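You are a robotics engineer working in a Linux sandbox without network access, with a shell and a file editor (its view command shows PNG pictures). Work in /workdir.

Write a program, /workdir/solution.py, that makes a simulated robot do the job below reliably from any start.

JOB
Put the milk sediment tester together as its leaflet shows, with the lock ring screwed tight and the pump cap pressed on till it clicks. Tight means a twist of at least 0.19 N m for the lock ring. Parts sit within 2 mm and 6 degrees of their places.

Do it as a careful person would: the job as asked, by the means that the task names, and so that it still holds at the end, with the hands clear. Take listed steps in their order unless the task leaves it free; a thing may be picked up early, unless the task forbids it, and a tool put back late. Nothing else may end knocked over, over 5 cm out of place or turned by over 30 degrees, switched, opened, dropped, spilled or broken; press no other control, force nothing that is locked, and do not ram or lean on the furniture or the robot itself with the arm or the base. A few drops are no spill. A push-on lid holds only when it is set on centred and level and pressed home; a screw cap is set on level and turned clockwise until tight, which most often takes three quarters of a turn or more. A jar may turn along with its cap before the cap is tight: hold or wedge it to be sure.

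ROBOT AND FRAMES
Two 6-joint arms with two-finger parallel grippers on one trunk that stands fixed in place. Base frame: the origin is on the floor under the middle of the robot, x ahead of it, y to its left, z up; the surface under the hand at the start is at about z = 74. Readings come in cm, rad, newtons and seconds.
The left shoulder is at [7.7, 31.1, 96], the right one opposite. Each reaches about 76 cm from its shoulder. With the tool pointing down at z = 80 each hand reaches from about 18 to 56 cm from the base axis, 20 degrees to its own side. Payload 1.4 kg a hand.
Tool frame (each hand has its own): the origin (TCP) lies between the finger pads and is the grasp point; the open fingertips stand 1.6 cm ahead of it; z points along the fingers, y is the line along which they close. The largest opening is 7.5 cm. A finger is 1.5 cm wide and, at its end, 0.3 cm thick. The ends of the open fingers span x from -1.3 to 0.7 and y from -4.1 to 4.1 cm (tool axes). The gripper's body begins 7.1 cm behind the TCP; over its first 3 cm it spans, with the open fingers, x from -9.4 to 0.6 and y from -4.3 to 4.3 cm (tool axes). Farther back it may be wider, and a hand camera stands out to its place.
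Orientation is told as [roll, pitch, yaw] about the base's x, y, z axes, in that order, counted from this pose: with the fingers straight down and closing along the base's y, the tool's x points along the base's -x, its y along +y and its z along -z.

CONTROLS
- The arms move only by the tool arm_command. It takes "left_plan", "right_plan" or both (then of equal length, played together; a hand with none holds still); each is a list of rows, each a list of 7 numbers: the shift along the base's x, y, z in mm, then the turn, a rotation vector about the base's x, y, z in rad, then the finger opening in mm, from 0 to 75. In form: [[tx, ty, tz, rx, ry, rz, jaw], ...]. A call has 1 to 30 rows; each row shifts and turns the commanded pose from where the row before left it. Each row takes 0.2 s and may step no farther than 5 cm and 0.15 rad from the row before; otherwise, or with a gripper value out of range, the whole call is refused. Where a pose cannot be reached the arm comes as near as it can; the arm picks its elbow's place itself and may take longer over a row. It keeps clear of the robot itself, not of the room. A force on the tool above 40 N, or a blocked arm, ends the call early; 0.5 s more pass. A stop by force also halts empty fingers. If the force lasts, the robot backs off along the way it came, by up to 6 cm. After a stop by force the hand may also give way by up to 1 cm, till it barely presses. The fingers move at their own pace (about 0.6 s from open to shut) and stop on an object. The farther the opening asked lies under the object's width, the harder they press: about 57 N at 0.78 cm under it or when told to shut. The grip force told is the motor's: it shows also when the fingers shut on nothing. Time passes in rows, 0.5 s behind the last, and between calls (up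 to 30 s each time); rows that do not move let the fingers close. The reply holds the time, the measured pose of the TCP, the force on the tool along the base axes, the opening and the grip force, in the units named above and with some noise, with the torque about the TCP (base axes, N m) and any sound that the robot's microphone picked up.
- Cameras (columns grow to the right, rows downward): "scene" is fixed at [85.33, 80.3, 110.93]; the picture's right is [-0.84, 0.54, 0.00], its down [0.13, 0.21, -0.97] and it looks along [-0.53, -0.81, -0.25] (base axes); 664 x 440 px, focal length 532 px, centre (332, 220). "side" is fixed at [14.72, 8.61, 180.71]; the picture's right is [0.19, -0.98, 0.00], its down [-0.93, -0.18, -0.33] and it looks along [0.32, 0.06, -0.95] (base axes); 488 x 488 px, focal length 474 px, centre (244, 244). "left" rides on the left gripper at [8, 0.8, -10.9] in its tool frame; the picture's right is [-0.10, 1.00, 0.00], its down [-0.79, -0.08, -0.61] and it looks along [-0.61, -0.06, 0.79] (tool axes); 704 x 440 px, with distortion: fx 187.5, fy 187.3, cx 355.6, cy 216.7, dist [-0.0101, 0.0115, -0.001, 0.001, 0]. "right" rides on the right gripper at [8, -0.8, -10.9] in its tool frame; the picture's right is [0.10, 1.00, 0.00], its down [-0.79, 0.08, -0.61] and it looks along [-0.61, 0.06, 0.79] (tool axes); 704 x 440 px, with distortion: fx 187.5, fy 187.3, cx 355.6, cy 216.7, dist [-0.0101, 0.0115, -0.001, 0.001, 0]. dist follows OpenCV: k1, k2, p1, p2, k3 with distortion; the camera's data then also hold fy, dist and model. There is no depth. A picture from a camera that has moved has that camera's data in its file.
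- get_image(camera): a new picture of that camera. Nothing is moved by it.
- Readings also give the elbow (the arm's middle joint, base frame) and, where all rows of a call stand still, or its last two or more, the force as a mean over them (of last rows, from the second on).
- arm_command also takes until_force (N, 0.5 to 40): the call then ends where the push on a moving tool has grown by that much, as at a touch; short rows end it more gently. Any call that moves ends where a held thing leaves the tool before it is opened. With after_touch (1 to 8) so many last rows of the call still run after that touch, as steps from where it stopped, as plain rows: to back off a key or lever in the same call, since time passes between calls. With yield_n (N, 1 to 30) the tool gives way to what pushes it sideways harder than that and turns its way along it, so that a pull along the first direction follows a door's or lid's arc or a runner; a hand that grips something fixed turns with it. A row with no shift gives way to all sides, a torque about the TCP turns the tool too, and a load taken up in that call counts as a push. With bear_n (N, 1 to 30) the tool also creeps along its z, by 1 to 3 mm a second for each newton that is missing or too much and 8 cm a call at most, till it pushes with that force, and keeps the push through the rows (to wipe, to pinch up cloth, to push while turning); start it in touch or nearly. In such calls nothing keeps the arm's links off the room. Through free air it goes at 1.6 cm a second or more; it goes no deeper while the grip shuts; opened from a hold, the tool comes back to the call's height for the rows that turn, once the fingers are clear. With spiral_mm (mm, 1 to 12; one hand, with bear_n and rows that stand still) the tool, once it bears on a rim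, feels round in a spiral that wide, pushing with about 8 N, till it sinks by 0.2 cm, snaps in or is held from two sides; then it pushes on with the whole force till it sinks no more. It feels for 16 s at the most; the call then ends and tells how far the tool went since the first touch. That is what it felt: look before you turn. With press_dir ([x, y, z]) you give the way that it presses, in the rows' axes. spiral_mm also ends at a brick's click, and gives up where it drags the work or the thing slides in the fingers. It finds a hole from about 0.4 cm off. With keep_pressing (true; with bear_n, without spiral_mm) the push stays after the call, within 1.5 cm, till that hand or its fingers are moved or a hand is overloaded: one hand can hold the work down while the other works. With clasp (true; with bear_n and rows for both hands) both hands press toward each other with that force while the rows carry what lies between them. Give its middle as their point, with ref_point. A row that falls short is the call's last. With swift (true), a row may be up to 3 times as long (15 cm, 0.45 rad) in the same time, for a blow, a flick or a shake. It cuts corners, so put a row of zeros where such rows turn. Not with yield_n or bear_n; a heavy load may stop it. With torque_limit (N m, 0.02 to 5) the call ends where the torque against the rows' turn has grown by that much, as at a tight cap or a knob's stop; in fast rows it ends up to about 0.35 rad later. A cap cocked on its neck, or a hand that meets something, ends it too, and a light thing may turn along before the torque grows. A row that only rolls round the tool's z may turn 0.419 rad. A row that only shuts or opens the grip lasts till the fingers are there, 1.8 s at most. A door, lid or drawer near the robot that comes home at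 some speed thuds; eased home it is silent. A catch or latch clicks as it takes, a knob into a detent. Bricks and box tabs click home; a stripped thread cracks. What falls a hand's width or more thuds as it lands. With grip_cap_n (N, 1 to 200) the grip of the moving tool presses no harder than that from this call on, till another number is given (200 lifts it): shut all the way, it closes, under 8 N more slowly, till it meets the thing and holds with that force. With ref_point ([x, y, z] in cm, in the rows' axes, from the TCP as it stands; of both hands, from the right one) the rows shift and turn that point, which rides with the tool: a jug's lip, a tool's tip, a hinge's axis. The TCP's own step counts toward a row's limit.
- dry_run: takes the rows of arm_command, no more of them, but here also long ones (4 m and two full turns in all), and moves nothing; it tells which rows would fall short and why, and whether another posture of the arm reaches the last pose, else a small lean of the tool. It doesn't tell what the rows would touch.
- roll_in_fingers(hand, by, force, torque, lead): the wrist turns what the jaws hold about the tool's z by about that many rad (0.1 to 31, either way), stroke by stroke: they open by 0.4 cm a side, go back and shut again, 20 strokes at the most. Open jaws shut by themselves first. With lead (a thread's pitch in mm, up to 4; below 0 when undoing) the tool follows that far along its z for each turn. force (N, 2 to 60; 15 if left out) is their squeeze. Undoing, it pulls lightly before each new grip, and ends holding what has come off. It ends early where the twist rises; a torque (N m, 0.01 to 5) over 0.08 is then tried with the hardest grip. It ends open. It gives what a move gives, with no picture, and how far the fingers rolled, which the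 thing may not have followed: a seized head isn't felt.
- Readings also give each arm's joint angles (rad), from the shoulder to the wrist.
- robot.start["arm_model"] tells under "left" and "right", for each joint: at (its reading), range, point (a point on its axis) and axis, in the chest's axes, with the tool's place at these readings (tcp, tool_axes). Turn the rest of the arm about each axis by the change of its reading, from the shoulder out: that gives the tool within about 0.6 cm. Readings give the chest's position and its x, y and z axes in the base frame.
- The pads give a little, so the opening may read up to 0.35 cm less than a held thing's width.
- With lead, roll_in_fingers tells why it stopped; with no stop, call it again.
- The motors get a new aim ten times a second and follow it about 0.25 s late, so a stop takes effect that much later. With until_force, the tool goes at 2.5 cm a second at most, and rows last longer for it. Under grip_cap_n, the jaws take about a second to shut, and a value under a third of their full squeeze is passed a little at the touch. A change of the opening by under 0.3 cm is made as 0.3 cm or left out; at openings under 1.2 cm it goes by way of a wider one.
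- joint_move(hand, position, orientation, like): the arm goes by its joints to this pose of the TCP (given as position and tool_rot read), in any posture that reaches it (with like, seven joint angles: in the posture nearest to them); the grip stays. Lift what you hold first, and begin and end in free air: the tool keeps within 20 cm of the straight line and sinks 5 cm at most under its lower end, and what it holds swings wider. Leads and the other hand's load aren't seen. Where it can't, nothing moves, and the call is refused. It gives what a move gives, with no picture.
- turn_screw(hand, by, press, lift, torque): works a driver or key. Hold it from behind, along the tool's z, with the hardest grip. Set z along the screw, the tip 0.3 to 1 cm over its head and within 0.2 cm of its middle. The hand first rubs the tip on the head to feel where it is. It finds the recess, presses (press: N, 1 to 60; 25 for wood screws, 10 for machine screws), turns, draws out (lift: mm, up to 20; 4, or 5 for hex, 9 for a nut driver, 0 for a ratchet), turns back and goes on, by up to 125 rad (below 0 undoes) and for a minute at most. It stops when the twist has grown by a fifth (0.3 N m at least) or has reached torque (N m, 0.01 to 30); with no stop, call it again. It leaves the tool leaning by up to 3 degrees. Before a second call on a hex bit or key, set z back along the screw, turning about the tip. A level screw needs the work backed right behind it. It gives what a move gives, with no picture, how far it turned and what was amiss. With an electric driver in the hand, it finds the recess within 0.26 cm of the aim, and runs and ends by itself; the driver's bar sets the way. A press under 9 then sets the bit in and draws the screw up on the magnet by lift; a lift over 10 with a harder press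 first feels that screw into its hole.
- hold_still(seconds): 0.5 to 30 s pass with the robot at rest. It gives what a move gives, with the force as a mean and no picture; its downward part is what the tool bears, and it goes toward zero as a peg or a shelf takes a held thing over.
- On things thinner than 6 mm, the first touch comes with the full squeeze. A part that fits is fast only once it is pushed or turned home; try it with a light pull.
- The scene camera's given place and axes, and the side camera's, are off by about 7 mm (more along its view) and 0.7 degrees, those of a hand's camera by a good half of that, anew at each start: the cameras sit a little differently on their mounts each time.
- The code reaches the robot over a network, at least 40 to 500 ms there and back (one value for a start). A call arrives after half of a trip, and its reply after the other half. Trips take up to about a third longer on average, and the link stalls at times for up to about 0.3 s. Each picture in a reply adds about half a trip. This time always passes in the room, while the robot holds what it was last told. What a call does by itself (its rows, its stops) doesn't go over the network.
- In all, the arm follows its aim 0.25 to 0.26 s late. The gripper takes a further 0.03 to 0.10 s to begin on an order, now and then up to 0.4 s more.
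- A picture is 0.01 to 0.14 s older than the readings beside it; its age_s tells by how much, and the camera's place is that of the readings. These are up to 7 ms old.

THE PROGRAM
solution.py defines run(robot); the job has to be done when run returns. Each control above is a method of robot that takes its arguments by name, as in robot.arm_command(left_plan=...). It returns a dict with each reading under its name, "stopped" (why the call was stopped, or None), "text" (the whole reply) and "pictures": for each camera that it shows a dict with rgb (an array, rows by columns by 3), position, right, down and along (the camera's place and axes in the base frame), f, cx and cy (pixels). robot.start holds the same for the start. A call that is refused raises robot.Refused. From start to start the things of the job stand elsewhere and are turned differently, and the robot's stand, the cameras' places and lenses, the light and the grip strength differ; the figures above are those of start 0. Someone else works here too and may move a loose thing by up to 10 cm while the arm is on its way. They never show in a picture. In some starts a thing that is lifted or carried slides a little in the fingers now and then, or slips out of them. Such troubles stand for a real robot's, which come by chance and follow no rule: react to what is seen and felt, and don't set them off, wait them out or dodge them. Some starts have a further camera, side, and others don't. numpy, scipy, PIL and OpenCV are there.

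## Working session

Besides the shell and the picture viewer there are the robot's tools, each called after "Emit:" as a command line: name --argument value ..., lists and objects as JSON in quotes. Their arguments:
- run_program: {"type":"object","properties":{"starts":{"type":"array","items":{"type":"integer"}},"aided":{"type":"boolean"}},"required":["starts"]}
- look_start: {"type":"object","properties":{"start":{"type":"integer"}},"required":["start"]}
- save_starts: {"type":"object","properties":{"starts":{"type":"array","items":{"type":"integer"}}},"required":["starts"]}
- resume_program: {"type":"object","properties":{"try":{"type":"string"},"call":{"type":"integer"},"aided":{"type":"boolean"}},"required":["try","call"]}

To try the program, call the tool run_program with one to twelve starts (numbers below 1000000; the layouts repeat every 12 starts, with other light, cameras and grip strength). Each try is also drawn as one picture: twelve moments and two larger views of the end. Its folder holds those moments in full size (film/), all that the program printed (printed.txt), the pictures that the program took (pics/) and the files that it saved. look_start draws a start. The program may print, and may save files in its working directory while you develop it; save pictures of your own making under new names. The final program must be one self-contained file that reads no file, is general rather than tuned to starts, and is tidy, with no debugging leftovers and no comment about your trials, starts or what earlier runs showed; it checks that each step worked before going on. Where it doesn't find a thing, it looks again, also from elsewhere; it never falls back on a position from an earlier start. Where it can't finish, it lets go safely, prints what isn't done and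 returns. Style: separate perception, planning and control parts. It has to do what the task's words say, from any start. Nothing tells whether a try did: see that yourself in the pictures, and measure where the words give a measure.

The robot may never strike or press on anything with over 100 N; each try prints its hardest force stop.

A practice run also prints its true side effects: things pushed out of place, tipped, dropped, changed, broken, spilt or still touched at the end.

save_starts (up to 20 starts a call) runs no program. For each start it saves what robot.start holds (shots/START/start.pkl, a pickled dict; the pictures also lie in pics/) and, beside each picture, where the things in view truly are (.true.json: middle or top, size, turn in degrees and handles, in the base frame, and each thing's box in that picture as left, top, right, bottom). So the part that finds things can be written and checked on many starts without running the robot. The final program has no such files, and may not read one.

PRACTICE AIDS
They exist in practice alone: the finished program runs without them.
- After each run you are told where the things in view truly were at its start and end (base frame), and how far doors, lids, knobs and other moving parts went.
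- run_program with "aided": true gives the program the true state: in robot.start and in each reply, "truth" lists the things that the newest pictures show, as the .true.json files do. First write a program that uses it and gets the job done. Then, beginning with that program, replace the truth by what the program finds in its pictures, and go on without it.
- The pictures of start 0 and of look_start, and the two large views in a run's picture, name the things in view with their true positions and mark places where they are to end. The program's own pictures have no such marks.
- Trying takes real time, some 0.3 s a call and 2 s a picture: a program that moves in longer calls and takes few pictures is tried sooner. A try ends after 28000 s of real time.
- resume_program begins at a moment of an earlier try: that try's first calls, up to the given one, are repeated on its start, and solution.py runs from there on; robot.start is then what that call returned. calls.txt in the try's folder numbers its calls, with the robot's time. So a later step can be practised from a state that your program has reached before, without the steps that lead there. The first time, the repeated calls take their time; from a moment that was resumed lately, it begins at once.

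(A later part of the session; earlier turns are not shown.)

```bash
cd /workdir; cat src/h_job.py
```

```text
# ======================================================================================
# Control: the job
# ======================================================================================

class Assembler:
    # Poses from which the left hand takes in the bench: x, y, z, heading, tilt, lean. The right one mirrors them.
    SURVEY = [(31, 29, 96, 15, 10, 0), (37, 27, 92, -20, 28, -15), (36, 15, 92, 25, 15, 10),
              (33, 6, 94, -10, 16, 0), (37, 9, 93, -55, 30, 15), (30, 18, 99, -20, 35, -10)]
    PARKED = (29, 33, 99, 0, 12, 0)
    # Points, in the foot's frame, round which to look for a part that is lost.
    REGIONS = [(-8, 0, 1), (-3, -20, 1), (-3, 20, 1), (8, -10, 1), (8, 10, 1), (-14, -14, 1), (-14, 14, 1),
               (4, -33, 1), (4, 31, 1), (-12, -40, 1), (-12, 34, 1)]
    PATIENCE = 20  # steps for one part
    TWIST = 0.45  # N m beyond the joints' friction: well over the 0.19 that is asked for

    def __init__(self, robot):
        self.link, self.place = Link(robot), WorkPlace()
        self.hands = left, right = [Hand(self.link, name) for name in HANDS]
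        left.other, right.other = right, left
        self.views = []  # taken since anything was last moved
        self.random = np.random.default_rng(0)  # varies the viewpoints of repeated searches

    # ---- moving about

    def space(self, hand, other_joints=None):
        """The room for a hand; it stays over the height of any part whose place is unknown."""
        unknown = [max(part.shape.height, 2 * part.shape.radius) for part in self.place.parts if part.pose is None]
        other = ArmBulk(hand.other, hand.other.joints if other_joints is None else other_joints)
        return Space(hand, [*obstacles(self.place, hand.load), other], hand.opening, hand.load, BENCH + max([0, *unknown]))

    def travel(self, hand, goal):
        if isinstance(goal, Pose):
            goal = hand.errors.readings_for(goal)
        if np.abs(goal - hand.joints).max() < 0.03:
            return
        for joints in plan_route(self.space(hand), hand.joints, goal):
            hand.move([joints])
            if norm(hand.pose.p - hand.errors.tool(joints).p) > 1.0:
                hand.move([joints])
            if norm(hand.pose.p - hand.errors.tool(joints).p) > 2.0:
                raise Failure(f"the {hand.name} arm did not get where it was sent")

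    def take_station(self, hand, station):
        x, y, z, heading, tilt, lean = station
        self.travel(hand, Pose((x, hand.side * y, z), tool_axes(deg(hand.side * heading), deg(tilt), deg(hand.side * lean))))

    def park(self, hand):
        self.take_station(hand, self.PARKED)

    def look(self, hand):
        self.link.rest()
        return hand.view()

    # ---- finding things

    def survey(self):
        for hand in self.hands:
            hand.calibrate_camera()
            self.park(hand)
        for shift in ((0, 0, 0), (3, -4, 3)):
            for hand in self.hands:
                for station in self.SURVEY:
                    self.take_station(hand, np.add(station, (*shift, 0, 0, 0)))
                    self.views.append(self.look(hand))
                self.park(hand)
            if self.place.calibrate(self.views):
                break
        else:
            raise Failure("the tester's foot was not found")
        for part in sorted(self.place.parts, key=lambda part: -part.clarity):
            if part.shape is SIEVE:  # it has no colour of its own, and needs a closer look
                part.last_seen = self.place.sieve_post
            else:
                self.place.search(part, self.views)

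    def lose(self, part):
        self.place.lose(part)
        self.views = []

    def look_at(self, point, elevations):
        """Take in the surroundings of a point with each hand that can."""
        for hand in self.hands:
            self.park(hand.other)
            hand.set_jaw(hand.SLIM)
            try:
                probe = hand.view(hand.first_shot[0])
                joints = plan_viewpoint(self.space(hand), probe, point + lattice(2, 2), self.place.things, [18, 22, 26, 32, 40], elevations)
            except Failure:
                continue
            self.travel(hand, joints)
            self.views.append(self.look(hand))
            self.place.locate(self.views[-1:], learn=True)

    def seek(self, part):
        """Find a part: look where it is suspected, else all over the work place."""
        place, visited, suspect = self.place, [], part.last_seen
        if part is place.next_part and place.is_near_tester(suspect):
            self.views = []
            self.look_at(place.seat_of(part).p + UP, [40, 55, 30])
            if len(self.views) > 1 and self.take_stock(part, self.views) is None or part.pose is not None:
                return
        regions = list(place.foot.pose.apply(np.add(self.REGIONS, self.random.uniform(-2, 2, 3) * (1, 1, 0))))
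        while part.pose is None:
            if suspect is None or any(norm(suspect - point) < 4 for point in visited):
                if not regions:
                    raise Failure("it was not found")
                suspect = regions.pop(0)
            visited.append(suspect)
            self.look_at(suspect, [68, 55, 42, 30])
            merit, pose = place.search(part, self.views[-14:], max(0.73 - 0.03 * len(visited), 0.62))
            suspect = pose.apply(UP * part.core[1]) if merit > 0.45 and len(visited) < 12 else None
            if merit < 0.9 and suspect is not None and all(norm(suspect - point) >= 4 for point in visited):
                part.pose = None  # a fair match that was seen only from afar needs a closer look

    # ---- picking and setting down

    def take_hold(self, part, transfer, force):
        hand, planned = transfer.hand, part.pose
        self.park(hand.other)
        grasp = planned @ transfer.hold
        hand.tried.append(grasp)
        hand.set_jaw(transfer.opening)
        self.travel(hand, grasp.shifted(6 * way_out(grasp)))
        for distance, reach in ((2.5, 1.5), (0.0, 0.6), (0.0, 0.3), (0.0, 0.3), (0.0, 0.3)):
            view = self.look(hand)
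            if not self.place.track(part, [view], reach, learn=reach > 0.5):
                self.lose(part)
                self.back_off(hand, 6)
                raise Failure("it is no longer where it was seen")
            if norm(part.pose.p - planned.p) > 1.2 or angle_between(part.pose.axis, planned.axis) > deg(10):
                self.back_off(hand, 6)
                raise Failure("it lies otherwise than it seemed")
            grasp = part.pose @ transfer.hold
            miss = grasp.shifted(distance * way_out(grasp)).minus(view.tool)
            tolerance = np.array([0.12, 0.12, np.clip(0.08 * part.shape.height, 0.05, 0.15)]) + 0.1 * distance
            if (np.abs(miss[:3]) < tolerance + 0.04).all():
                break
            hand.settle(hand.pose.stepped(miss), tolerance)
        self.views, hand.load = [], part
        part.in_hand, part.doubt = hand.pose.inverse @ part.pose, 0.6
        hand.shut(force)
        if not hand.holds(part):
            raise Failure("the fingers missed it")

    def pick(self, part, transfer):
        self.take_hold(part, transfer, part.grip.force)
        transfer.hand.glide(transfer.hand.pose.shifted(3 * UP))
        self.measure_held(transfer.hand, [transfer.hand])

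    def measure_held(self, hand, lookers):
        views = [looker.view() for looker in lookers]
        if not self.place.track_held(hand.load, views):
            raise Failure("it is not in the fingers as it should be")
        return views[0].tool

    def back_off(self, hand, distance):
        hand.shift(UP)  # takes up the joints' friction, which would keep the hand down while it begins to move sideways
        hand.glide(hand.pose.shifted(distance * way_out(hand.pose)), 1.5)

    def let_go(self, hand, distance=4, opening=1.3):
        part, hand.load = hand.load, None
        part.pose = hand.pose @ part.in_hand
        hand.set_jaw(max(hand.opening, part.grip.width) + opening)
        self.back_off(hand, distance)

    def setting(self, hand, goals, rise):
        space = Space(hand, obstacles(self.place, hand.load), hand.load.grip.width + 1.3)
        hand.tried.append(plan_setting(space, hand, hand.load, goals, rise))
        return hand.tried[-1]

    def set_down(self, hand, goals):
        """Lay the held part on the bench."""
        part = hand.load
        self.park(hand.other)
        end = self.setting(hand, goals, 3)
        self.travel(hand, end.shifted(3 * UP))
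        for height in (0.6, -0.1):
            view = hand.view()
            self.place.track_held(part, [view])
            room = min(lowest(Body(part.shape, end @ part.in_hand)) - BENCH, Space(hand, [], hand.opening).over_floor(end) + 0.1)
            hand.glide(hand.pose.stepped(end.shifted(UP * (height - room)).minus(view.tool)))
        self.let_go(hand)

    # ---- fitting

    def bring_over(self, hand):
        """Carry the held part over its seat and have the other hand watch from the side. Gives the tool's axes."""
        part, watcher = hand.load, hand.other
        rise = entry_rise(self.place, part)
        end = self.setting(hand, [self.place.seat_of(part)], rise)
        self.travel(hand, end.shifted(rise * UP))
        part.pose = hand.pose @ part.in_hand
        watcher.set_jaw(watcher.SLIM)
        sweep = [hand.errors.readings_for(end.shifted(shift)) for shift in access(end, rise)]
        targets = self.place.foot.pose.apply([2.3 * level(k) + UP * z for k in range(6) for z in (part.seat, part.seat + rise - 2)])
        loose = [thing for thing in self.place.parts if thing is not part and thing not in self.place.stack and thing.pose is not None]
        joints = plan_viewpoint(self.space(watcher, sweep), watcher.view(watcher.first_shot[0]), targets, loose,
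                                [18, 21, 24, 28], [24, 14, 35], heading_of(end.R[:, 1]) - np.pi / 2)
        self.travel(watcher, joints)
        views = [self.look(watcher), hand.view()]
        self.place.locate(views, learn=True)
        self.place.check_stack(views)
        return end.R

    def offset_from(self, hand, gate):
        """Measure, with both cameras, how the held part stands to a gate. Gives the tool's pose and the offset."""
        tool = self.measure_held(hand, [hand, hand.other])
        return tool, hand.load.pose.apply(UP * gate.own) - self.place.middle_of(gate)

    def line_up(self, hand, gate, axes):
        """Bring the held part upright and nearly in line over a gate. Gives the tool's axes for that, and the offset."""
        part = hand.load
        tilt = deg(1.8 if part.shape.height > 3 else 3)
        for _ in range(6):
            tool, offset = self.offset_from(hand, gate)
            if angle_between(axes @ part.in_hand.axis, UP) > tilt / 2:
                axes = rot_between(axes @ part.in_hand.axis, UP) @ axes
            if norm(offset[:2]) < 0.3 and offset[2] > 0.3 and angle_between(part.pose.axis, UP) < tilt:
                return axes, offset
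            over = self.place.middle_of(gate) + UP * max(offset[2], 1.0)
            goal = Pose(over - axes @ part.in_hand.apply(UP * gate.own), axes)
            hand.settle(hand.pose.stepped(goal.minus(tool)), (0.15, 0.15, 0.3))
        raise Failure("it can't be lined up")

    def pass_gate(self, hand, gate, axes):
        """Lower the held part through a gate, and try again until it is through."""
        part = hand.load
        for attempt in range(8):
            axes, offset = self.line_up(hand, gate, axes)
            full = min(gate.depth, part.room_under_fingers if part.shape in (SIEVE, PAD) else np.inf)
            for depth in (min(-0.45, full - 0.25), full):
                if offset[2] > 0.15 - depth:
                    point = part.in_hand.apply(UP * gate.own)
                    hand.sink(point, hand.pose.apply(point) - offset, depth, gate.play)
                    offset = self.offset_from(hand, gate)[1]
            centred = norm(offset[:2]) < 0.08 + 0.01 * attempt
            if offset[2] < -max(0.5 * full, 0.12) or centred and offset[2] < 0.15 - full:
                return axes, offset
            hand.shift(0.8 * UP)
        raise Failure("it does not go in")

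    def centre(self, hand, gate, offset):
        """Use the play of a part that is through its gate to bring it to the middle."""
        for _ in range(3):
            if norm(offset[:2]) > 0.08:
                hand.settle(hand.pose.shifted(-offset * (1, 1, 0)), (0.04, 0.04, 0.15))
                offset = self.offset_from(hand, gate)[1]

    def take_stock(self, part, views):
        """See how a part has come to sit on the stack, and count it in if all is well. Else gives the fault."""
        if self.place.inspect(part, views) < 0.55:
            self.place.lose(part)
            return "it is not on the tester"
        fault = self.place.fault_of(part)
        if fault is None:
            self.place.add_to_stack(part)
        return fault

    def fit_in(self, hand):
        part, axes = hand.load, self.bring_over(hand)
        for gate in part.gates:
            axes, offset = self.pass_gate(hand, gate, axes)
        if part.shape in (SEAL, BARREL):  # the lock ring has to pass over them
            self.centre(hand, gate, offset)
        self.let_go(hand, opening=0.35 if part.shape is PAD else 1.3)  # opened wider, the fingertips would drag the seal
        fault = self.take_stock(part, [self.look(hand), hand.other.view()])
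        if fault:
            raise Failure(fault)

    def tamp(self, pad):
        """With the shut fingertips, press a lodged pad down lightly on its high side and draw it to the middle."""
        offset, slope = (pad.pose.p - self.place.foot.pose.p) * (1, 1, 0), pad.pose.axis * (1, 1, 0)
        spot = self.place.seat_of(pad).p + offset + UP * pad.shape.height - slope * min(8, 0.7 / (norm(slope) + 1e-6))
        hand, tool = plan_touch(self.place, pad, spot, self.hands)
        self.park(hand.other)
        hand.shut(5)
        self.travel(hand, tool.shifted(2.5 * UP))
        self.place.locate([self.look(hand)])
        hand.sink(Gripper.TIP, spot, 0.3, 0.1)
        easy, goal = hand.strain, hand.pose.shifted(-offset)
        hand.shift(-0.3 * UP)
        hand.settle(goal, (0.06, 0.06, 0.5))
        hand.shift(easy - hand.strain + 0.3 * UP)
        hand.shift(0.6 * UP)
        hand.glide(hand.pose.shifted(4 * UP))
        if norm(slope) > 0.05:  # in coming down flat it tends to slide against the seal
            pad.tolerance = 0.1
        self.lose(pad)

    # ---- fastening

    def wind_up(self, hand, arc, axis_point, twist):
        """Follow an arc in small steps until the twist, measured at rest, is reached; tells whether it was."""
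        for leg in zip(arc, arc[1:]):
            if hand.command(hand.steps(np.array(leg), 1.5) + [STILL] * 3):
                break
            if hand.twist(axis_point) > twist:
                return True
        return False

    def screw(self, ring):
        """Turn the ring clockwise, stroke by stroke, until it is down and tight."""
        hand, stroke = plan_strokes(self.place, ring, self.hands)
        self.park(hand.other)
        hand.set_jaw(7.5)
        start = stroke[0].shifted(UP * (ring.pose.p[2] - BENCH))
        self.travel(hand, start.shifted(6 * way_out(start)))
        snug = False
        for count in range(round(500 / len(stroke.p))):
            view, friction = self.look(hand), min(abs(hand.twist(ring.pose.p)), 0.25)
            self.place.locate([view])
            self.place.register([view], [ring.believe((0.03, 0.03, 0.2), 0.01)], learn=count == 0)
            height = ring.pose.p[2] - self.place.foot.pose.p[2]
            hand.settle(hand.pose.stepped(stroke[0].shifted(UP * height).minus(view.tool)), (0.12, 0.12, 0.2))
            arc = hand.errors.readings_for(stroke.shifted(UP * (height - 0.1)))
            hand.shut(30)
            if not hand.holds(ring):
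                break
            if not snug and height > ring.seat + 0.04:
                snug = bool(hand.command(hand.steps(arc, 1.5), torque_limit=self.TWIST))
            else:
                snug, ring.to_fasten = False, not self.wind_up(hand, arc, ring.pose.p, self.TWIST + friction)
            hand.set_jaw(7.5)
            if not ring.to_fasten:
                break
            hand.move(arc[norm(arc - hand.joints, axis=1).argmin()::-1], 2.0)
        hand.set_jaw(7.5)
        self.back_off(hand, 6)
        if ring.to_fasten or height > ring.seat + 0.3:
            ring.to_fasten = True
            self.lose(ring)
            raise Failure("it is not down and tight")

    def press(self, cap):
        """Take the cap by its collar and push it straight down until it clicks, by setting the command beyond it."""
        transfer = plan_press(self.place, cap, self.hands)
        self.take_hold(cap, transfer, 40)
        hand, heard, force = transfer.hand, len(self.link.sounds), 0
        joints = hand.joints
        give = -0.01 * hand.arm.jacobian(joints + hand.errors.values[:6], cap.pose.p)[2] / hand.arm.STIFFNESS
        for push in range(7, 29, 3):
            stopped = hand.command(hand.steps(joints + np.outer([force, push], give), 0.8) + [STILL] * 3)
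            force = 0 if stopped else push
            if stopped or len(self.link.sounds) > heard:
                break
        if force:
            hand.command(hand.steps(joints + np.outer([force, 0], give), 1.5) + [STILL] * 2)
        self.let_go(hand, 7)
        cap.to_fasten = not any("snap" in sound or "click" in sound for sound in self.link.sounds[heard:])
        if cap.to_fasten:
            self.lose(cap)
            raise Failure("it did not click")

    # ---- the sequence

    def put_away(self, hand):
        """Lift the held part clear and lay it on the bench: squarely if that can be done, else as it is held."""
        part, place = hand.load, self.place
        part.pose = hand.pose @ part.in_hand
        offset = part.pose.p - place.seat_of(part).p
        at_tester = part is place.next_part and norm(offset[:2]) < 3
        hand.glide(hand.pose.shifted(UP * max(3, at_tester * (entry_rise(place, part) - offset[2]))))
        goals = list(stages(place, part, [hand]))
        try:
            self.set_down(hand, goals)
        except Failure:
            if hand.load is None or not hand.holds(part):
                raise
            self.set_down(hand, [on_bench(part.shape, goal.p, part.pose.axis) for goal in goals])
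        if at_tester and place.stack:
            self.lose(place.stack[-1])

    def free_hands(self):
        """Lay down what a hand still holds, and note what one has lost."""
        for hand in self.hands:
            part = hand.load
            if part is not None and hand.holds(part):
                self.put_away(hand)
            elif part is not None:
                self.let_go(hand)
                self.lose(part)
                part.last_seen[2] = BENCH + 1.5

    def advance(self):
        """Take the next step, from whatever state the work is in."""
        self.free_hands()
        lost, part = [part for part in self.place.parts if part.pose is None], self.place.next_part
        if lost:
            self.seek(lost[0])
        elif part in self.place.stack:
            (self.screw if part.shape is LOCK else self.press)(part)
        elif self.place.is_lodged(part):
            self.tamp(part)
        elif self.place.is_caught(part):
            raise DeadEnd(f"the {part.name} lies threaded on the drain tube, and can't be taken off it without force")
        else:
            part, transfer = plan_transfer(self.place, self.hands)
            if not np.isfinite(transfer.cost):
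                self.place.widen_for(part)
                self.lose(part)
                raise Failure("there is no way to take hold of it")
            self.pick(part, transfer)
            if transfer.stage is None:
                self.fit_in(transfer.hand)
            else:
                self.set_down(transfer.hand, [transfer.stage])

    def assemble(self):
        attempts = collections.Counter()
        while (part := self.place.next_part) is not None and attempts[part] < self.PATIENCE:
            attempts[part] += 1
            try:
                self.advance()
            except Failure as failure:
                print(f"{part.name}: {failure}")
            if part is not self.place.next_part:
                for hand in self.hands:
                    hand.tried.clear()

    def withdraw(self):
        for action in (self.free_hands, *(functools.partial(self.park, hand) for hand in self.hands * 2)):
            try:
                action()
            except Failure as failure:
                print(f"while withdrawing: {failure}")

    def run(self):
        try:
            self.survey()
            self.assemble()
        except (Failure, DeadEnd) as failure:
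            print(failure)
        self.withdraw()
        undone = [part.name for part in self.place.parts if part not in self.place.stack or part.to_fasten]
        print("Not done: " + ", ".join(undone) if undone else "The tester is assembled.")


def run(robot):
    Assembler(robot).run()
```

```bash
cd /workdir; cat src/e_state.py; cat src/e_find.py
```

```text
# ======================================================================================
# Perception: keeping track of the work place
# ======================================================================================

class WorkPlace:
    """What is known of the bench, kept up to date from the hands' pictures."""

    def __init__(self):
        self.parts, self.stack = parts_in_order(), []
        self.foot = self.tray = self.leaflet = None
        self.borders = {1: 39.0, -1: 39.0}  # how far to the foot's left and right the bench is taken to be free

    @property
    def things(self):
        return [self.foot, self.tray, *(part for part in self.parts if part.pose is not None)]

    @property
    def sieve_post(self):
        return self.tray.pose.apply(2.3 * UP)

    @property
    def next_part(self):
        """The part that is to be fitted or fastened next; None when the tester is complete."""
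        return next((part for part in self.parts if part not in self.stack or part.to_fasten), None)

    def others(self, part):
        return [thing for thing in self.things if thing is not part]

    def thing(self, shape):
        return next(thing for thing in self.things if thing.shape is shape)

    def at_turn_of(self, part):
        """The work place as it will be when all that comes before this part has been fitted."""
        later = copy.copy(self)
        later.stack = [copy.copy(earlier) for earlier in self.parts[:self.parts.index(part)]]
        for earlier in later.stack:
            earlier.pose = self.seat_of(earlier)
        later.parts = later.stack + self.parts[len(later.stack):]
        return later

    def seat_of(self, part):
        return self.foot.pose.shifted(UP * part.seat)

    def middle_of(self, gate):
        """The point to aim at: the middle of the gate, moved within its play toward the tester's axis."""
        middle = self.thing(gate.mate).pose.apply(UP * gate.height)
        inward = (self.foot.pose.p - middle) * (1, 1, 0)
        return middle + unit(inward) * min(0.6 * norm(inward), 0.6 * gate.play)

    def is_near_tester(self, point):
        return point is not None and norm((point - self.foot.pose.p)[:2]) < 8

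    def is_lodged(self, part):
        """Whether the pad has sunk into the seal, where the fingers can't take it."""
        offset = part.pose.p - self.seat_of(part).p
        return part.shape is PAD and norm(offset[:2]) < 0.8 and -0.3 < offset[2] < 0.65

    def is_caught(self, part):
        """Whether a part lies threaded on the drain tube, which is closed at both ends."""
        offset = self.foot.pose.local(part.middle) - DRAIN
        return norm(offset[:2]) < part.shape.outline[:, 0].min() - 0.2 and offset[2] < 2

    def calibrate(self, views):
        """Learn the arms' errors from what the views share, and find the foot, its tray and the leaflet."""
        errors = list({id(view.errors): view.errors for view in views}.values())
        matches = [m for m in (Matches(a, b, 0.25) for a, b in itertools.combinations(views, 2)) if len(m) >= 12]
        for _ in range(8):
            solve_step([*views, *errors], [*matches, *views])
        found = find_foot(views)
        if found is None:
            return False
        for body in found:
            body.believe((5, 5, 0.02), (0.001, 0.001, 0.1), pose=Pose((*body.pose.p[:2], BENCH), axis_rot(2, heading_of(body.pose.R[:, 0]))))
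        fit(views, found, [*views, *errors, *found], (3, 2, 2, 1.5), factors=[*matches, *views])
        for one in errors:
            one.keep()
        self.foot, self.tray = found
        self.leaflet = find_leaflet(np.vstack([m.points() for m in matches]), self.foot)
        return True

    def register(self, views, free=(), reaches=(3, 2, 1.5), learn=False):
        """Refine the views by the foot and what stands on it, together with the free bodies."""
        errors = [view.errors for view in views if learn]
        fixed = [body for body in (self.foot, self.tray, *self.stack) if body not in free]
        fit(views, [*fixed, *free], [*views, *errors, *free], reaches, self.things, views)
        for one in errors:
            one.keep()
        for view in views:
            view.errors.note_play(view)

    def locate(self, views, learn=False):
        """Register fresh views, which the arms' readings may have placed some millimetres off."""
        shifts = lattice(0.75, 0.15)
        for view in views:
            scores, counts = zip(*(Outline(view, body, self.things, 3.0).support(shifts) for body in (self.foot, self.tray, *self.stack)))
            view.pose = view.pose.shifted(-shifts[np.argmax(sum(scores) / (sum(counts) + 50) - 0.15 * (shifts ** 2).sum(1))])
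        self.register(views, learn=learn)

    def search(self, part, views, sure=0.75):
        """Look for a part all over the work place. Gives the best match, which it takes if its merit is over sure."""
        scene = [thing for thing in (*self.others(part), self.leaflet) if thing is not None]
        hints = [] if part.last_seen is None else [part.last_seen]
        heights = [5.2, part.seat + part.core[1]] if hints else []
        if part.shape is SIEVE and all(norm(hint - self.sieve_post) > 1 for hint in hints):
            hints.append(self.sieve_post)
        area = self.foot.pose @ Pose((-2, 0, 0)), (20, 38 if part.last_seen is None else 56)
        merit, pose = find_part(part, views, area, scene, hints, heights)
        part.pose = pose if merit > sure else None
        return merit, pose

    def lose(self, part):
        """Note that a part is not where it was thought to be, nor is anything that stood on it."""
        for lost in self.stack[self.stack.index(part):] if part in self.stack else [part]:
            lost.last_seen, lost.pose = lost.middle, None
        self.stack = [member for member in self.stack if member.pose is not None]

    def widen_for(self, part):
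        """Where a part has rolled out to the side, allow the hand a little more room beyond it."""
        across = self.foot.pose.local(part.pose.apply(surface_points(part.shape)))[:, 1]
        side = 1 if across.mean() > 0 else -1
        extent = (side * across).max()
        self.borders[side] = max(self.borders[side], min(max(self.borders[side], extent) + 1.5, extent + 6))

    def expect_at_rest(self, part):
        """Take as the prior of a loose part that it lies flat on something, where it nearly does."""
        plumb = np.sign(part.pose.axis[2]) * UP
        flat = angle_between(part.pose.axis, plumb) < deg(9)
        pose = part.pose.turned(rot_between(part.pose.axis, plumb), part.middle) if flat else part.pose
        drop = hover(Body(part.shape, pose), self.things)
        drop = drop if abs(drop) < 0.7 else 0
        return part.believe((0.5, 0.5, 0.03 if drop and flat else 0.1), 0.004 if flat else 0.04, pose=pose.shifted(-drop * UP))

    def in_sight(self, part, views, points):
        """The share of these points of a part that the best of the views shows."""
        return max(view.sees(part.pose.apply(points), self.others(part)).mean() for view in views)

    def track(self, part, views, reach=0.6, learn=False):
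        """Follow up a loose part near where it was; tells whether it is there, for all that the views show."""
        before, scene = part.pose, self.others(part)
        self.locate(views)
        if self.in_sight(part, views, surface_points(part.shape)) < 0.35:
            return True
        shifts = (lattice(reach, 0.15, np.eye(3)[:2]) + lattice(0.3, 0.15, [UP])[:, None]).reshape(-1, 3)
        found = part.matches(views, [part.pose], shifts, scene, (0.3, 0.01))
        part.pose = max(found, key=lambda match: match[0] - 0.1 * norm(match[1].p - before.p))[1]
        if part.symmetric and part.pose.axis[2] < -0.3:
            part.pose = part.pose.turned(rot(np.pi * part.pose.R[:, 0]), part.middle)
        self.register(views, [self.expect_at_rest(part)], learn=learn)
        if part.merit(views, scene) > 0.42:
            return True
        part.pose = before
        return False

    def track_held(self, part, views):
        """Measure a held part and the top of the stack; tells whether it is there. The first view is the holding hand's."""
        scene = self.others(part)
        part.pose = views[0].tool @ part.in_hand
        if part.pinch(part.in_hand) is None:
            return False
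        self.locate(views)
        tool, pinch = views[0].tool, part.pinch(part.in_hand)
        expected, pivot = tool @ part.in_hand.shifted(pinch * (0, -1, 0)), tool.apply(pinch)
        swung = [expected.turned(rot(angle * tool.R[:, 1]), pivot) for angle in deg([0, 4, -4, 9, -9, 17, -17, 28, -28])]
        freedom = (0.12, 0.03 + 0.01 * part.grip.low, 0.12), (0.015, 0.05, 0.015), tool.R

        def worth(match):
            slide, swing = norm(match[1].apply(expected.local(pivot)) - pivot), angle_between(match[1].axis, expected.axis)
            return match[0] - 0.4 * slide / (1 + slide) - 0.3 * swing if part.pinch(tool.inverse @ match[1]) is not None else -1

        found = [(0, expected), *part.matches(views, swung[:5], lattice(part.doubt, 0.15, tool.R.T[::2]), scene, freedom)]
        part.pose = max(found, key=worth)[1]
        if part.merit(views[:1], scene) < 0.6:
            part.pose = max(found + part.matches(views, swung, lattice(1.5, 0.15, tool.R.T[::2]), scene, freedom), key=worth)[1]
        self.register(views, [part.believe(*freedom), *self.stack[-4:]], (2, 1.5))
        in_hand, merit = views[0].tool.inverse @ part.pose, part.merit(views, scene)
        if merit < 0.28 or part.pinch(in_hand) is None:
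            return False
        part.in_hand, part.doubt = in_hand, 0.15 if len(views) > 1 else 0.6
        return True

    def add_to_stack(self, part):
        """Take it that a part sits level on the stack, about where it was measured."""
        offset = (part.pose.p - self.seat_of(part).p) * (1, 1, part.shape in (LOCK, CAP))
        part.pose = self.seat_of(part).shifted(offset)
        self.stack.append(part.believe((0.03, 0.03, 0.01), 0.008 if part.shape is BARREL else 0.002))

    def inspect(self, part, views):
        """Measure a part that was let go on the stack; gives the merit of the best match."""
        scene, part.pose = self.others(part), None
        self.locate(views)
        seat = self.seat_of(part)
        poses = [Pose(seat.p + 0.5 * UP, rot_between(UP, axis)) for axis in (UP, *spread_axes([12], 6))]
        shifts = (lattice(0.3, 0.15, np.eye(3)[:2]) + lattice(0.6, 0.15, [UP])[:, None]).reshape(-1, 3)
        anyhow = max(part.matches(views, poses, shifts, scene, (0.15, 0.05)), key=first)
        seated = part.matches(views, [seat], np.zeros((1, 3)), scene, ((0.08, 0.08, 0.02), 0.01), count=1)[0]
        merit, part.pose = seated if seated[0] > anyhow[0] - 0.08 else anyhow
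        self.register(views, [part.believe(0.08, 0.015), *self.stack[-4:]], (2, 1.5))
        return merit if part.pose.p[2] > seat.p[2] - 0.3 else 0

    def check_stack(self, views):
        """Make sure, as far as the views show it, that the part that was fitted last is still in its place."""
        for top in self.stack[-1:]:
            if self.in_sight(top, views, top.probes) > 0.5 and top.merit(views, self.others(top)) < 0.3:
                self.lose(top)
                raise Failure(f"the {top.name} is no longer in its place")

    def fault_of(self, part):
        """What is wrong with the way a part sits on the stack, if anything."""
        offset = part.pose.p - self.seat_of(part).p
        if offset[2] > {LOCK: 0.85, CAP: 0.4}.get(part.shape, 0.15) or angle_between(part.pose.axis, UP) > deg(4.5):
            return "it does not sit properly"
        if norm(offset[:2]) > part.tolerance:
            part.tolerance += 0.02
            return "it is off centre"
        return None


# ======================================================================================
# Perception: finding the foot and the parts
# ======================================================================================

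class Colour:
    """A colour as logarithms of red/green, blue/green and brightness, each relative to the bench's."""

    def __init__(self, usual, spread):
        self.usual, self.spread = np.array(usual), np.array(spread)

    def likeness(self, view, X, shaded=False):
        rgb = (view.sample(view.project(X), method=cv2.INTER_LINEAR) + 1) / view.bench_colour
        found = np.log(np.stack([rgb[..., 0] / rgb[..., 1], rgb[..., 2] / rgb[..., 1], rgb.mean(-1)], -1))
        miss = (found - self.usual) / self.spread
        if shaded:
            miss = 0.6 * np.dstack([miss[..., 0], miss[..., 1], miss[..., 2].clip(min=0)])[0]
        return np.exp(-0.125 * (miss ** 2).sum(-1) ** 2)

    def votes(self, views, X, scene=(), shaded=False):
        """How alike the views that see each point find it, from 0 to 1. shaded: be lenient, as near a hand."""
        seen = np.array([view.sees(X, scene) for view in views])
        votes = (np.array([self.likeness(view, X, shaded) for view in views]) * seen).sum(0) / (seen.sum(0) + 0.5)
        return np.where(seen.any(0), votes, 0.2 * shaded)


TEAL = Colour((-0.42, 0.14, -0.55), (0.2, 0.08, 0.5))
WHITE = Colour((0.17, 0.09, 0.45), (0.06, 0.05, 0.24))
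GLASSY = Colour((0.15, 0.09, 0.3), (0.06, 0.05, 0.3))
CREAM = Colour((0.2, -0.02, 0.53), (0.06, 0.045, 0.18))
BLUE = Colour((-0.45, 0.92, -0.7), (0.45, 0.35, 0.7))
BRASS = Colour((0.32, -1.25, -0.6), (0.17, 0.55, 0.9))
RED = Colour((1.15, -0.1, -0.5), (0.3, 0.2, 0.6))


def spread_axes(tilts, count):
    """Directions at these tilts from upright, count of them for each."""
    tilt, heading = combinations(deg(tilts), np.arange(count) * 2 * np.pi / count)
    return level(heading) * np.sin(tilt)[:, None] + np.outer(np.cos(tilt), UP)


class Part(Body):
    """A loose part of the tester; its pose is None while it is not known."""

    def __init__(self, name, shape, seat, grip, gates, colour, core, clarity, usual_axes=(UP,)):
        super().__init__(shape, None)
        self.name, self.grip, self.gates, self.colour, self.usual_axes = name, grip, gates, colour, usual_axes
        self.seat = seat  # how high over the bench its foot is in the finished tester
        self.core = core  # (r, z) of the circle on which its colour shows best
        self.clarity = clarity  # the agreement that its edges usually reach
        self.probes = core[0] * level(np.arange(12) * np.pi / 6) + core[1] * UP
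        self.symmetric = shape in (SIEVE, SEAL, PAD)
        self.in_hand = None  # its pose in the tool's frame, while it is held
        self.doubt = 0.6  # how far off that may be
        self.last_seen = None  # where to begin a search for it
        # How far off the tester's axis it may seem; this grows with each centring, to allow for errors in measuring.
        self.tolerance = {BARREL: 0.22, LOCK: 0.22, CAP: 0.35}.get(shape, 0.17)
        self.to_fasten = shape in (LOCK, CAP)

    @property
    def middle(self):
        return self.pose.apply(UP * self.shape.height / 2)

    @property
    def room_under_fingers(self):
        """How far the held part can sink into an opening before the fingertips come to its rim."""
        return self.in_hand.local(Gripper.REACH)[:, 2].min()

    def pinch(self, in_hand):
        """At this pose in the tool's frame: the middle of the stretch of its axis between the fingers, or None."""
        X = in_hand.apply(np.outer(np.linspace(0, self.shape.height, 30), UP))
        beyond = (X @ Gripper.GRASP[:, :3].T - Gripper.GRASP[:, 3]).max(1).clip(min=0)
        return X[beyond < beyond.min() + 0.05].mean(0) if beyond.min() < min(0.4, 0.2 + 0.25 * self.shape.height) else None

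    def posed(self, core_middle, axis):
        return Body(self.shape, Pose(core_middle - self.core[1] * axis, rot_between(UP, axis)))

    def merits(self, views, bodies, scene, shaded=False):
        """How well the pictures bear out that the part is each of the bodies: about 1 if so, under 0.5 if not.

        Edges that the things around account for are no evidence.
        """
        near = [thing for thing in scene if min(thing.gap(body.pose.p) for body in bodies) < self.shape.height + 5]
        rivals = [[Outline(view, thing, scene) for thing in near] for view in views]
        merits = []
        for body in bodies:
            score, count = 0.0, 5.0
            for view, others in zip(views, rivals):
                outline = Outline(view, body, scene, 3.0)
                count += 0.25 * outline.weight.sum()
                for other in others:
                    outline.cede(other)
                support, weight = outline.support()
                score, count = score + support[0], count + 0.75 * weight
            screens = [*scene, Body(COLLAR, body.pose)] if self.shape is CAP else scene
            colour = self.colour.votes(views, body.pose.apply(self.probes), screens, shaded).mean()
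            merits.append(score / count / self.clarity * (1 if self.shape is SIEVE else min(0.3 + 2.5 * colour, 1)))  # the sieve mirrors the room
        return merits

    def merit(self, views, scene):
        return self.merits(views, [self], scene, shaded=True)[0]

    def matches(self, views, poses, shifts, scene, freedom, shaded=True, count=4, admit=bool):
        """Slide and fit the part from each of the poses; gives (merit, pose) for the most promising admitted outcomes."""
        peaks = []
        for pose in poses:
            score = agreement(views, Body(self.shape, pose), scene, shifts)[0]
            for _ in range(3):
                k = score.argmax()
                peaks.append((score[k], Body(self.shape, pose.shifted(shifts[k]))))
                score[norm(shifts - shifts[k], axis=1) < 0.55] = -1
        bodies = list(itertools.islice((body for _, body in sorted(peaks, key=first, reverse=True) if admit(body.pose)), count))
        for body in bodies:
            fit(views, [body], [body.believe(*freedom)], (3, 2, 1.5), scene)
        return list(zip(self.merits(views, bodies, scene, shaded), (body.pose for body in bodies))) if bodies else []


def parts_in_order():
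    """The parts in the order in which the leaflet has them fitted."""
    return [
        Part("drain insert", INSERT, 5.8, Grip(4.48, 8, 0.55, 1.35, 30, 0.3), [Gate(FOOT, NECK_TOP, 1.05)], WHITE, (1.6, 1.8), 0.57),
        Part("sieve disc", SIEVE, 7.7, Grip(3.46, 6, 0.28, 0.62, 25), [Gate(INSERT, 2.3, 0.28)], WHITE, (1, 0.6), 0.6),
        Part("seal ring", SEAL, 8.1, Grip(4.48, 5.5, 0.55, 0.4, 30), [Gate(SIEVE, 1.0, 0.48)], BLUE, (2.03, 0.7), 0.68),
        Part("filter pad", PAD, 8.7, Grip(3.33, 2.5, 0.17, 0.25, 15), [Gate(SEAL, 1.4, 0.1)], CREAM, (1, 0.25), 0.75),
        Part("tester barrel", BARREL, 9.1, Grip(3.7, 10, 0.9, 6, 45, 7), [Gate(SEAL, 1.4, 0.27, 0.1)], GLASSY, (1.8, 0.5), 0.32),
        Part("lock ring", LOCK, 6.05, Grip(5.7, 20, 0.9, 2.9, 57, 2.9),
             [Gate(BARREL, 10, 1.5, 0.2), Gate(BARREL, 10, 1.5, 0.08, 4), Gate(BARREL, 0.8, 1, 0.1), Gate(FOOT, NECK_TOP, 0.35)],
             BRASS, (2.5, 2.5), 0.68),
        Part("pump cap", CAP, 18.0, Grip(4.8, 15, 0.9, 0, 60, 6.0), [Gate(BARREL, 10, 0.95, 0.08)], RED, (1.5, 5.39), 0.62, spread_axes([90], 24)),
    ]


def lowest(body):
    """The height of a turned body's lowest point."""
    rims = np.array([(r, z) for r, *ends in body.shape.drums for z in ends])
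    rise = body.pose.axis[2]
    heights = rims[:, 1] * rise - rims[:, 0] * np.sqrt(max(1 - rise ** 2, 0))
    if body.shape.ball:
        heights = np.append(heights, body.shape.ball[1] * rise - np.interp(rise ** 2, (0, 1), body.shape.ball[::2]))
    return body.pose.p[2] + heights.min()


def surface_points(shape):
    round_it = level(np.arange(10) * np.pi / 5)
    rings = [r * round_it + UP * z for r, z0, z1 in shape.drums for z in np.linspace(z0, z1, 2 + int((z1 - z0) / 2))]
    if shape.ball:
        rings.append(UP * shape.ball[1] + np.array(shape.ball)[[0, 0, 2]] * spread_axes([20, 55, 90], 8))
    return np.vstack(rings)


def colour_spots(views, colour, radius, area, heights, scene, count):
    """The likeliest middles of a circle of this colour. area: (pose, half sizes) of a level rectangle."""
    step, (frame, half) = 0.3, area
    ticks = [np.arange(-h, h + step, step) for h in half]
    flat = frame.apply(np.array(combinations(*ticks, [0.0])).T) * (1, 1, 0)
    seen = np.array([view.sees(flat + UP * np.mean(heights)) for view in views])
    r = step * np.hypot(*np.meshgrid(*[np.arange(-18, 19)] * 2))
    circle, round_it = (np.exp(-0.5 * ((r - at) / 0.3) ** 2) for at in (radius, radius + 1.7))
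    spots = []
    for z in heights:
        X = flat + UP * z
        votes = (np.array([colour.likeness(view, X) for view in views]) * seen).sum(0) / (seen.sum(0) + 1)
        merit = cv2.filter2D((votes ** 2).reshape(len(ticks[0]), -1), -1, circle / circle.sum() - 1.5 * round_it / round_it.sum())
        peaks = np.flatnonzero((merit >= cv2.dilate(merit, np.ones((5, 5)))) & (merit > 0.003))
        spots += [(merit.flat[k], X[k]) for k in peaks]
    chosen = []
    for _, spot in sorted(spots, key=first, reverse=True):
        if len(chosen) < count and all(norm(spot - other) > 1.8 for other in chosen) and all(b.gap(spot) > 0.1 for b in scene):
            chosen.append(spot)
    return chosen


def best_views(views, point, scene, count):
    """The views that show the surroundings of a point largest and clearest."""
    X = point + lattice(1.5, 1.5)
    worth = np.array([view.sees(X, scene).mean() ** 2 / norm(view.pose.p - point) for view in views])
    return [views[k] for k in np.argsort(-worth)[:count] if worth[k] > 0]


def slide_to_best(views, bodies, shifts, scene=()):
    """Move each body by the shift at which the pictures agree most with it; gives the best bodies first."""
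    scores = []
    for body in bodies:
        score = agreement(views, body, scene, shifts)[0]
        body.pose = body.pose.shifted(shifts[score.argmax()])
        scores.append(score.max())
    return [bodies[k] for k in np.argsort(scores)[::-1]]


def find_foot(views):
    """The tester's foot and its tray, or None."""
    flat = np.eye(3)[:2]
    for spot in colour_spots(views, TEAL, 3.2, (Pose((52, 0, 0)), (26, 40)), [BENCH + 3.5], (), 4):
        near = best_views(views, spot, (), 8)
        turns = heading_of(spot) + deg(np.arange(-90, 90, 5))
        guesses = [Body(FOOT, Pose((*spot[:2], BENCH), axis_rot(2, turn))) for turn in turns]
        guesses = slide_to_best(near, guesses, lattice(2.1, 0.3, flat))[:3]
        for foot in guesses:
            fit(near, [foot], [foot.believe(1, (0.01, 0.01, 0.1))], (4, 3, 2))
        foot = max(guesses, key=lambda guess: agreement(near, guess)[0])
        if agreement(near, foot)[0] > 0.4:
            sides = [Body(TRAY, foot.pose @ Pose(R=axis_rot(2, turn)) @ TRAY_BESIDE_FOOT) for turn in (0, np.pi)]
            tray = slide_to_best(views, sides, lattice(2.1, 0.3, flat), [foot])[0]
            fit(views, [tray], [tray.believe(1, (0.01, 0.01, 0.1))], (3, 2), [foot])
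            foot.pose = foot.pose @ Pose(R=axis_rot(2, np.pi * sides.index(tray)))
            return foot, tray
    return None


def find_leaflet(points, foot):
    """The board that leans behind the foot, from spots on its print, with the space behind it. Or None."""
    P = foot.pose.local(points)
    P = P[(P[:, 0] > 6) & (P[:, 0] < 45) & (np.abs(P[:, 1]) < 45) & (P[:, 2] > 1) & (P[:, 2] < 32)]
    turns, leans = combinations(deg(np.arange(-30, 31, 1.5)), deg(np.arange(0, 50, 1.5)))
    axes = axis_rot(2, turns) @ axis_rot(1, leans)
    counts = np.array([np.convolve(np.histogram(P @ R[:, 0], 250, (0, 50))[0], np.ones(3), "same") for R in axes])
    k, depth = np.unravel_index(counts.argmax(), counts.shape)
    on = P @ axes[k]
    on = on[np.abs(on[:, 0] - 0.2 * (depth + 0.5)) < 0.5]
    if len(on) < 30:
        return None
    left, right = np.percentile(on[:, 1], (2, 98))
    depth = np.median(on[:, 0])
    board = Block((8, max(right - left + 6, 2 * LEAFLET_WIDTH - (right - left) - 6), 32), 0.1, 0)
    return Body(board, foot.pose @ Pose(R=axes[k]) @ Pose((depth + 4, (left + right) / 2, depth * np.tan(leans[k]) - 1)))


def hover(body, scene):
    """How far a body's lowest point is over the nearest flat top that lies under it: the bench's, the tray's or the foot's."""
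    under = (body.pose.apply(surface_points(body.shape)) + body.pose.apply(UP * body.shape.height / 2)) / 2 * (1, 1, 0)
    tops = [z for thing in scene for z in FLAT_TOPS.get(thing.shape, ()) if thing.gap(under + UP * (BENCH + z - 0.2)).min() < 0.3]
    return min(lowest(body) - BENCH - np.array([0, *tops]), key=abs)


def plausibility(part, pose, scene):
    """1 for a pose in which the part can be at rest, less for one without support, 0 for one inside something."""
    body = Body(part.shape, pose)
    outline = part.shape.outline
    corners = [r * level(np.arange(10) * np.pi / 5) + z * UP for r, z in (*outline, *(outline + np.roll(outline, 1, 0)) / 2)]
    points = pose.apply(np.vstack([surface_points(part.shape), part.probes, *corners]))
    touched = [thing for thing in scene if thing.gap(points).min() < 0.4]
    tester = [thing for thing in touched if isinstance(thing, Part) and thing.pose.p[2] > BENCH + 5]
    if lowest(body) < BENCH - 0.5 or any(thing.gap(points).min() < -0.4 for thing in touched if thing not in tester):
        return 0
    if tester:
        sunk = norm((pose.p - tester[0].pose.p)[:2]) < 1.5 and lowest(body) < BENCH + part.seat - 0.3
        return float(not sunk and all(thing.hides(pose.apply(part.probes), pose.p + 50 * UP).mean() <= 0.6 for thing in tester))
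    tilt = angle_between(pose.axis, UP)
    steady = min(tilt, np.pi - tilt, abs(tilt - np.pi / 2)) < deg(8)
    support = 1 - np.clip(abs(hover(body, scene)) - 0.15, 0, 0.3) if steady or touched else 0.7
    return max(support, 0.9 * any(isinstance(thing, Part) or thing.shape is FOOT for thing in touched))


def find_part(part, views, area, scene, hints=(), heights=()):
    """Search the area for the part: at rest in its usual attitude, at rest in any, and then anyhow. Gives (merit, pose)."""
    tilts, density = (range(12, 91, 13), 30) if part.symmetric else (range(15, 181, 15), 24)
    anyhow = np.vstack([UP, *(spread_axes([tilt], max(1, round(density * np.sin(deg(tilt))))) for tilt in tilts)])
    usual = -lowest(part.posed(np.zeros(3), part.usual_axes[0]))
    spots = colour_spots(views, part.colour, part.core[0], area, BENCH + np.array([usual, 2.5, *heights]), scene, 10)
    flat, plausible = np.eye(3)[:2], functools.partial(plausibility, part, scene=scene)
    trials = [*((hint, anyhow, lattice(3.4, 0.2, flat)) for hint in hints if part.symmetric),
              *((spot, part.usual_axes, lattice(1.8, 0.15, flat)) for spot in spots),
              *((spot, anyhow, lattice(1.2, 0.2, flat)) for spot in spots[:2]),
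              *((spot, anyhow, lattice(1.05, 0.35)) for spot in (*hints, *spots[:2]))]

    def match(spot, axes, shifts):
        near = best_views(views, spot, scene, 6)
        bodies = [part.posed(spot, axis) for axis in axes if near]
        poses = [body.pose if shifts[:, 2].any() else body.pose.shifted(-hover(body, scene) * UP) for body in bodies]
        found = part.matches(near, poses, shifts, scene, (0.5, 0.1), False, 3 + len(poses) // 20, plausible)
        return [(merit * plausible(pose), pose) for merit, pose in found]

    best = 0, None
    for trial in trials:
        best = max([best, *match(*trial)], key=first)
        if best[0] > 0.85:
            return best
    if best[0] > 0.4:
        nearby = spread_axes([7, 14, 22], 8) @ best[1].R.T
        best = max([best, *match(best[1].apply(UP * part.core[1]), nearby, lattice(0.6, 0.15))], key=first)
    return best
```

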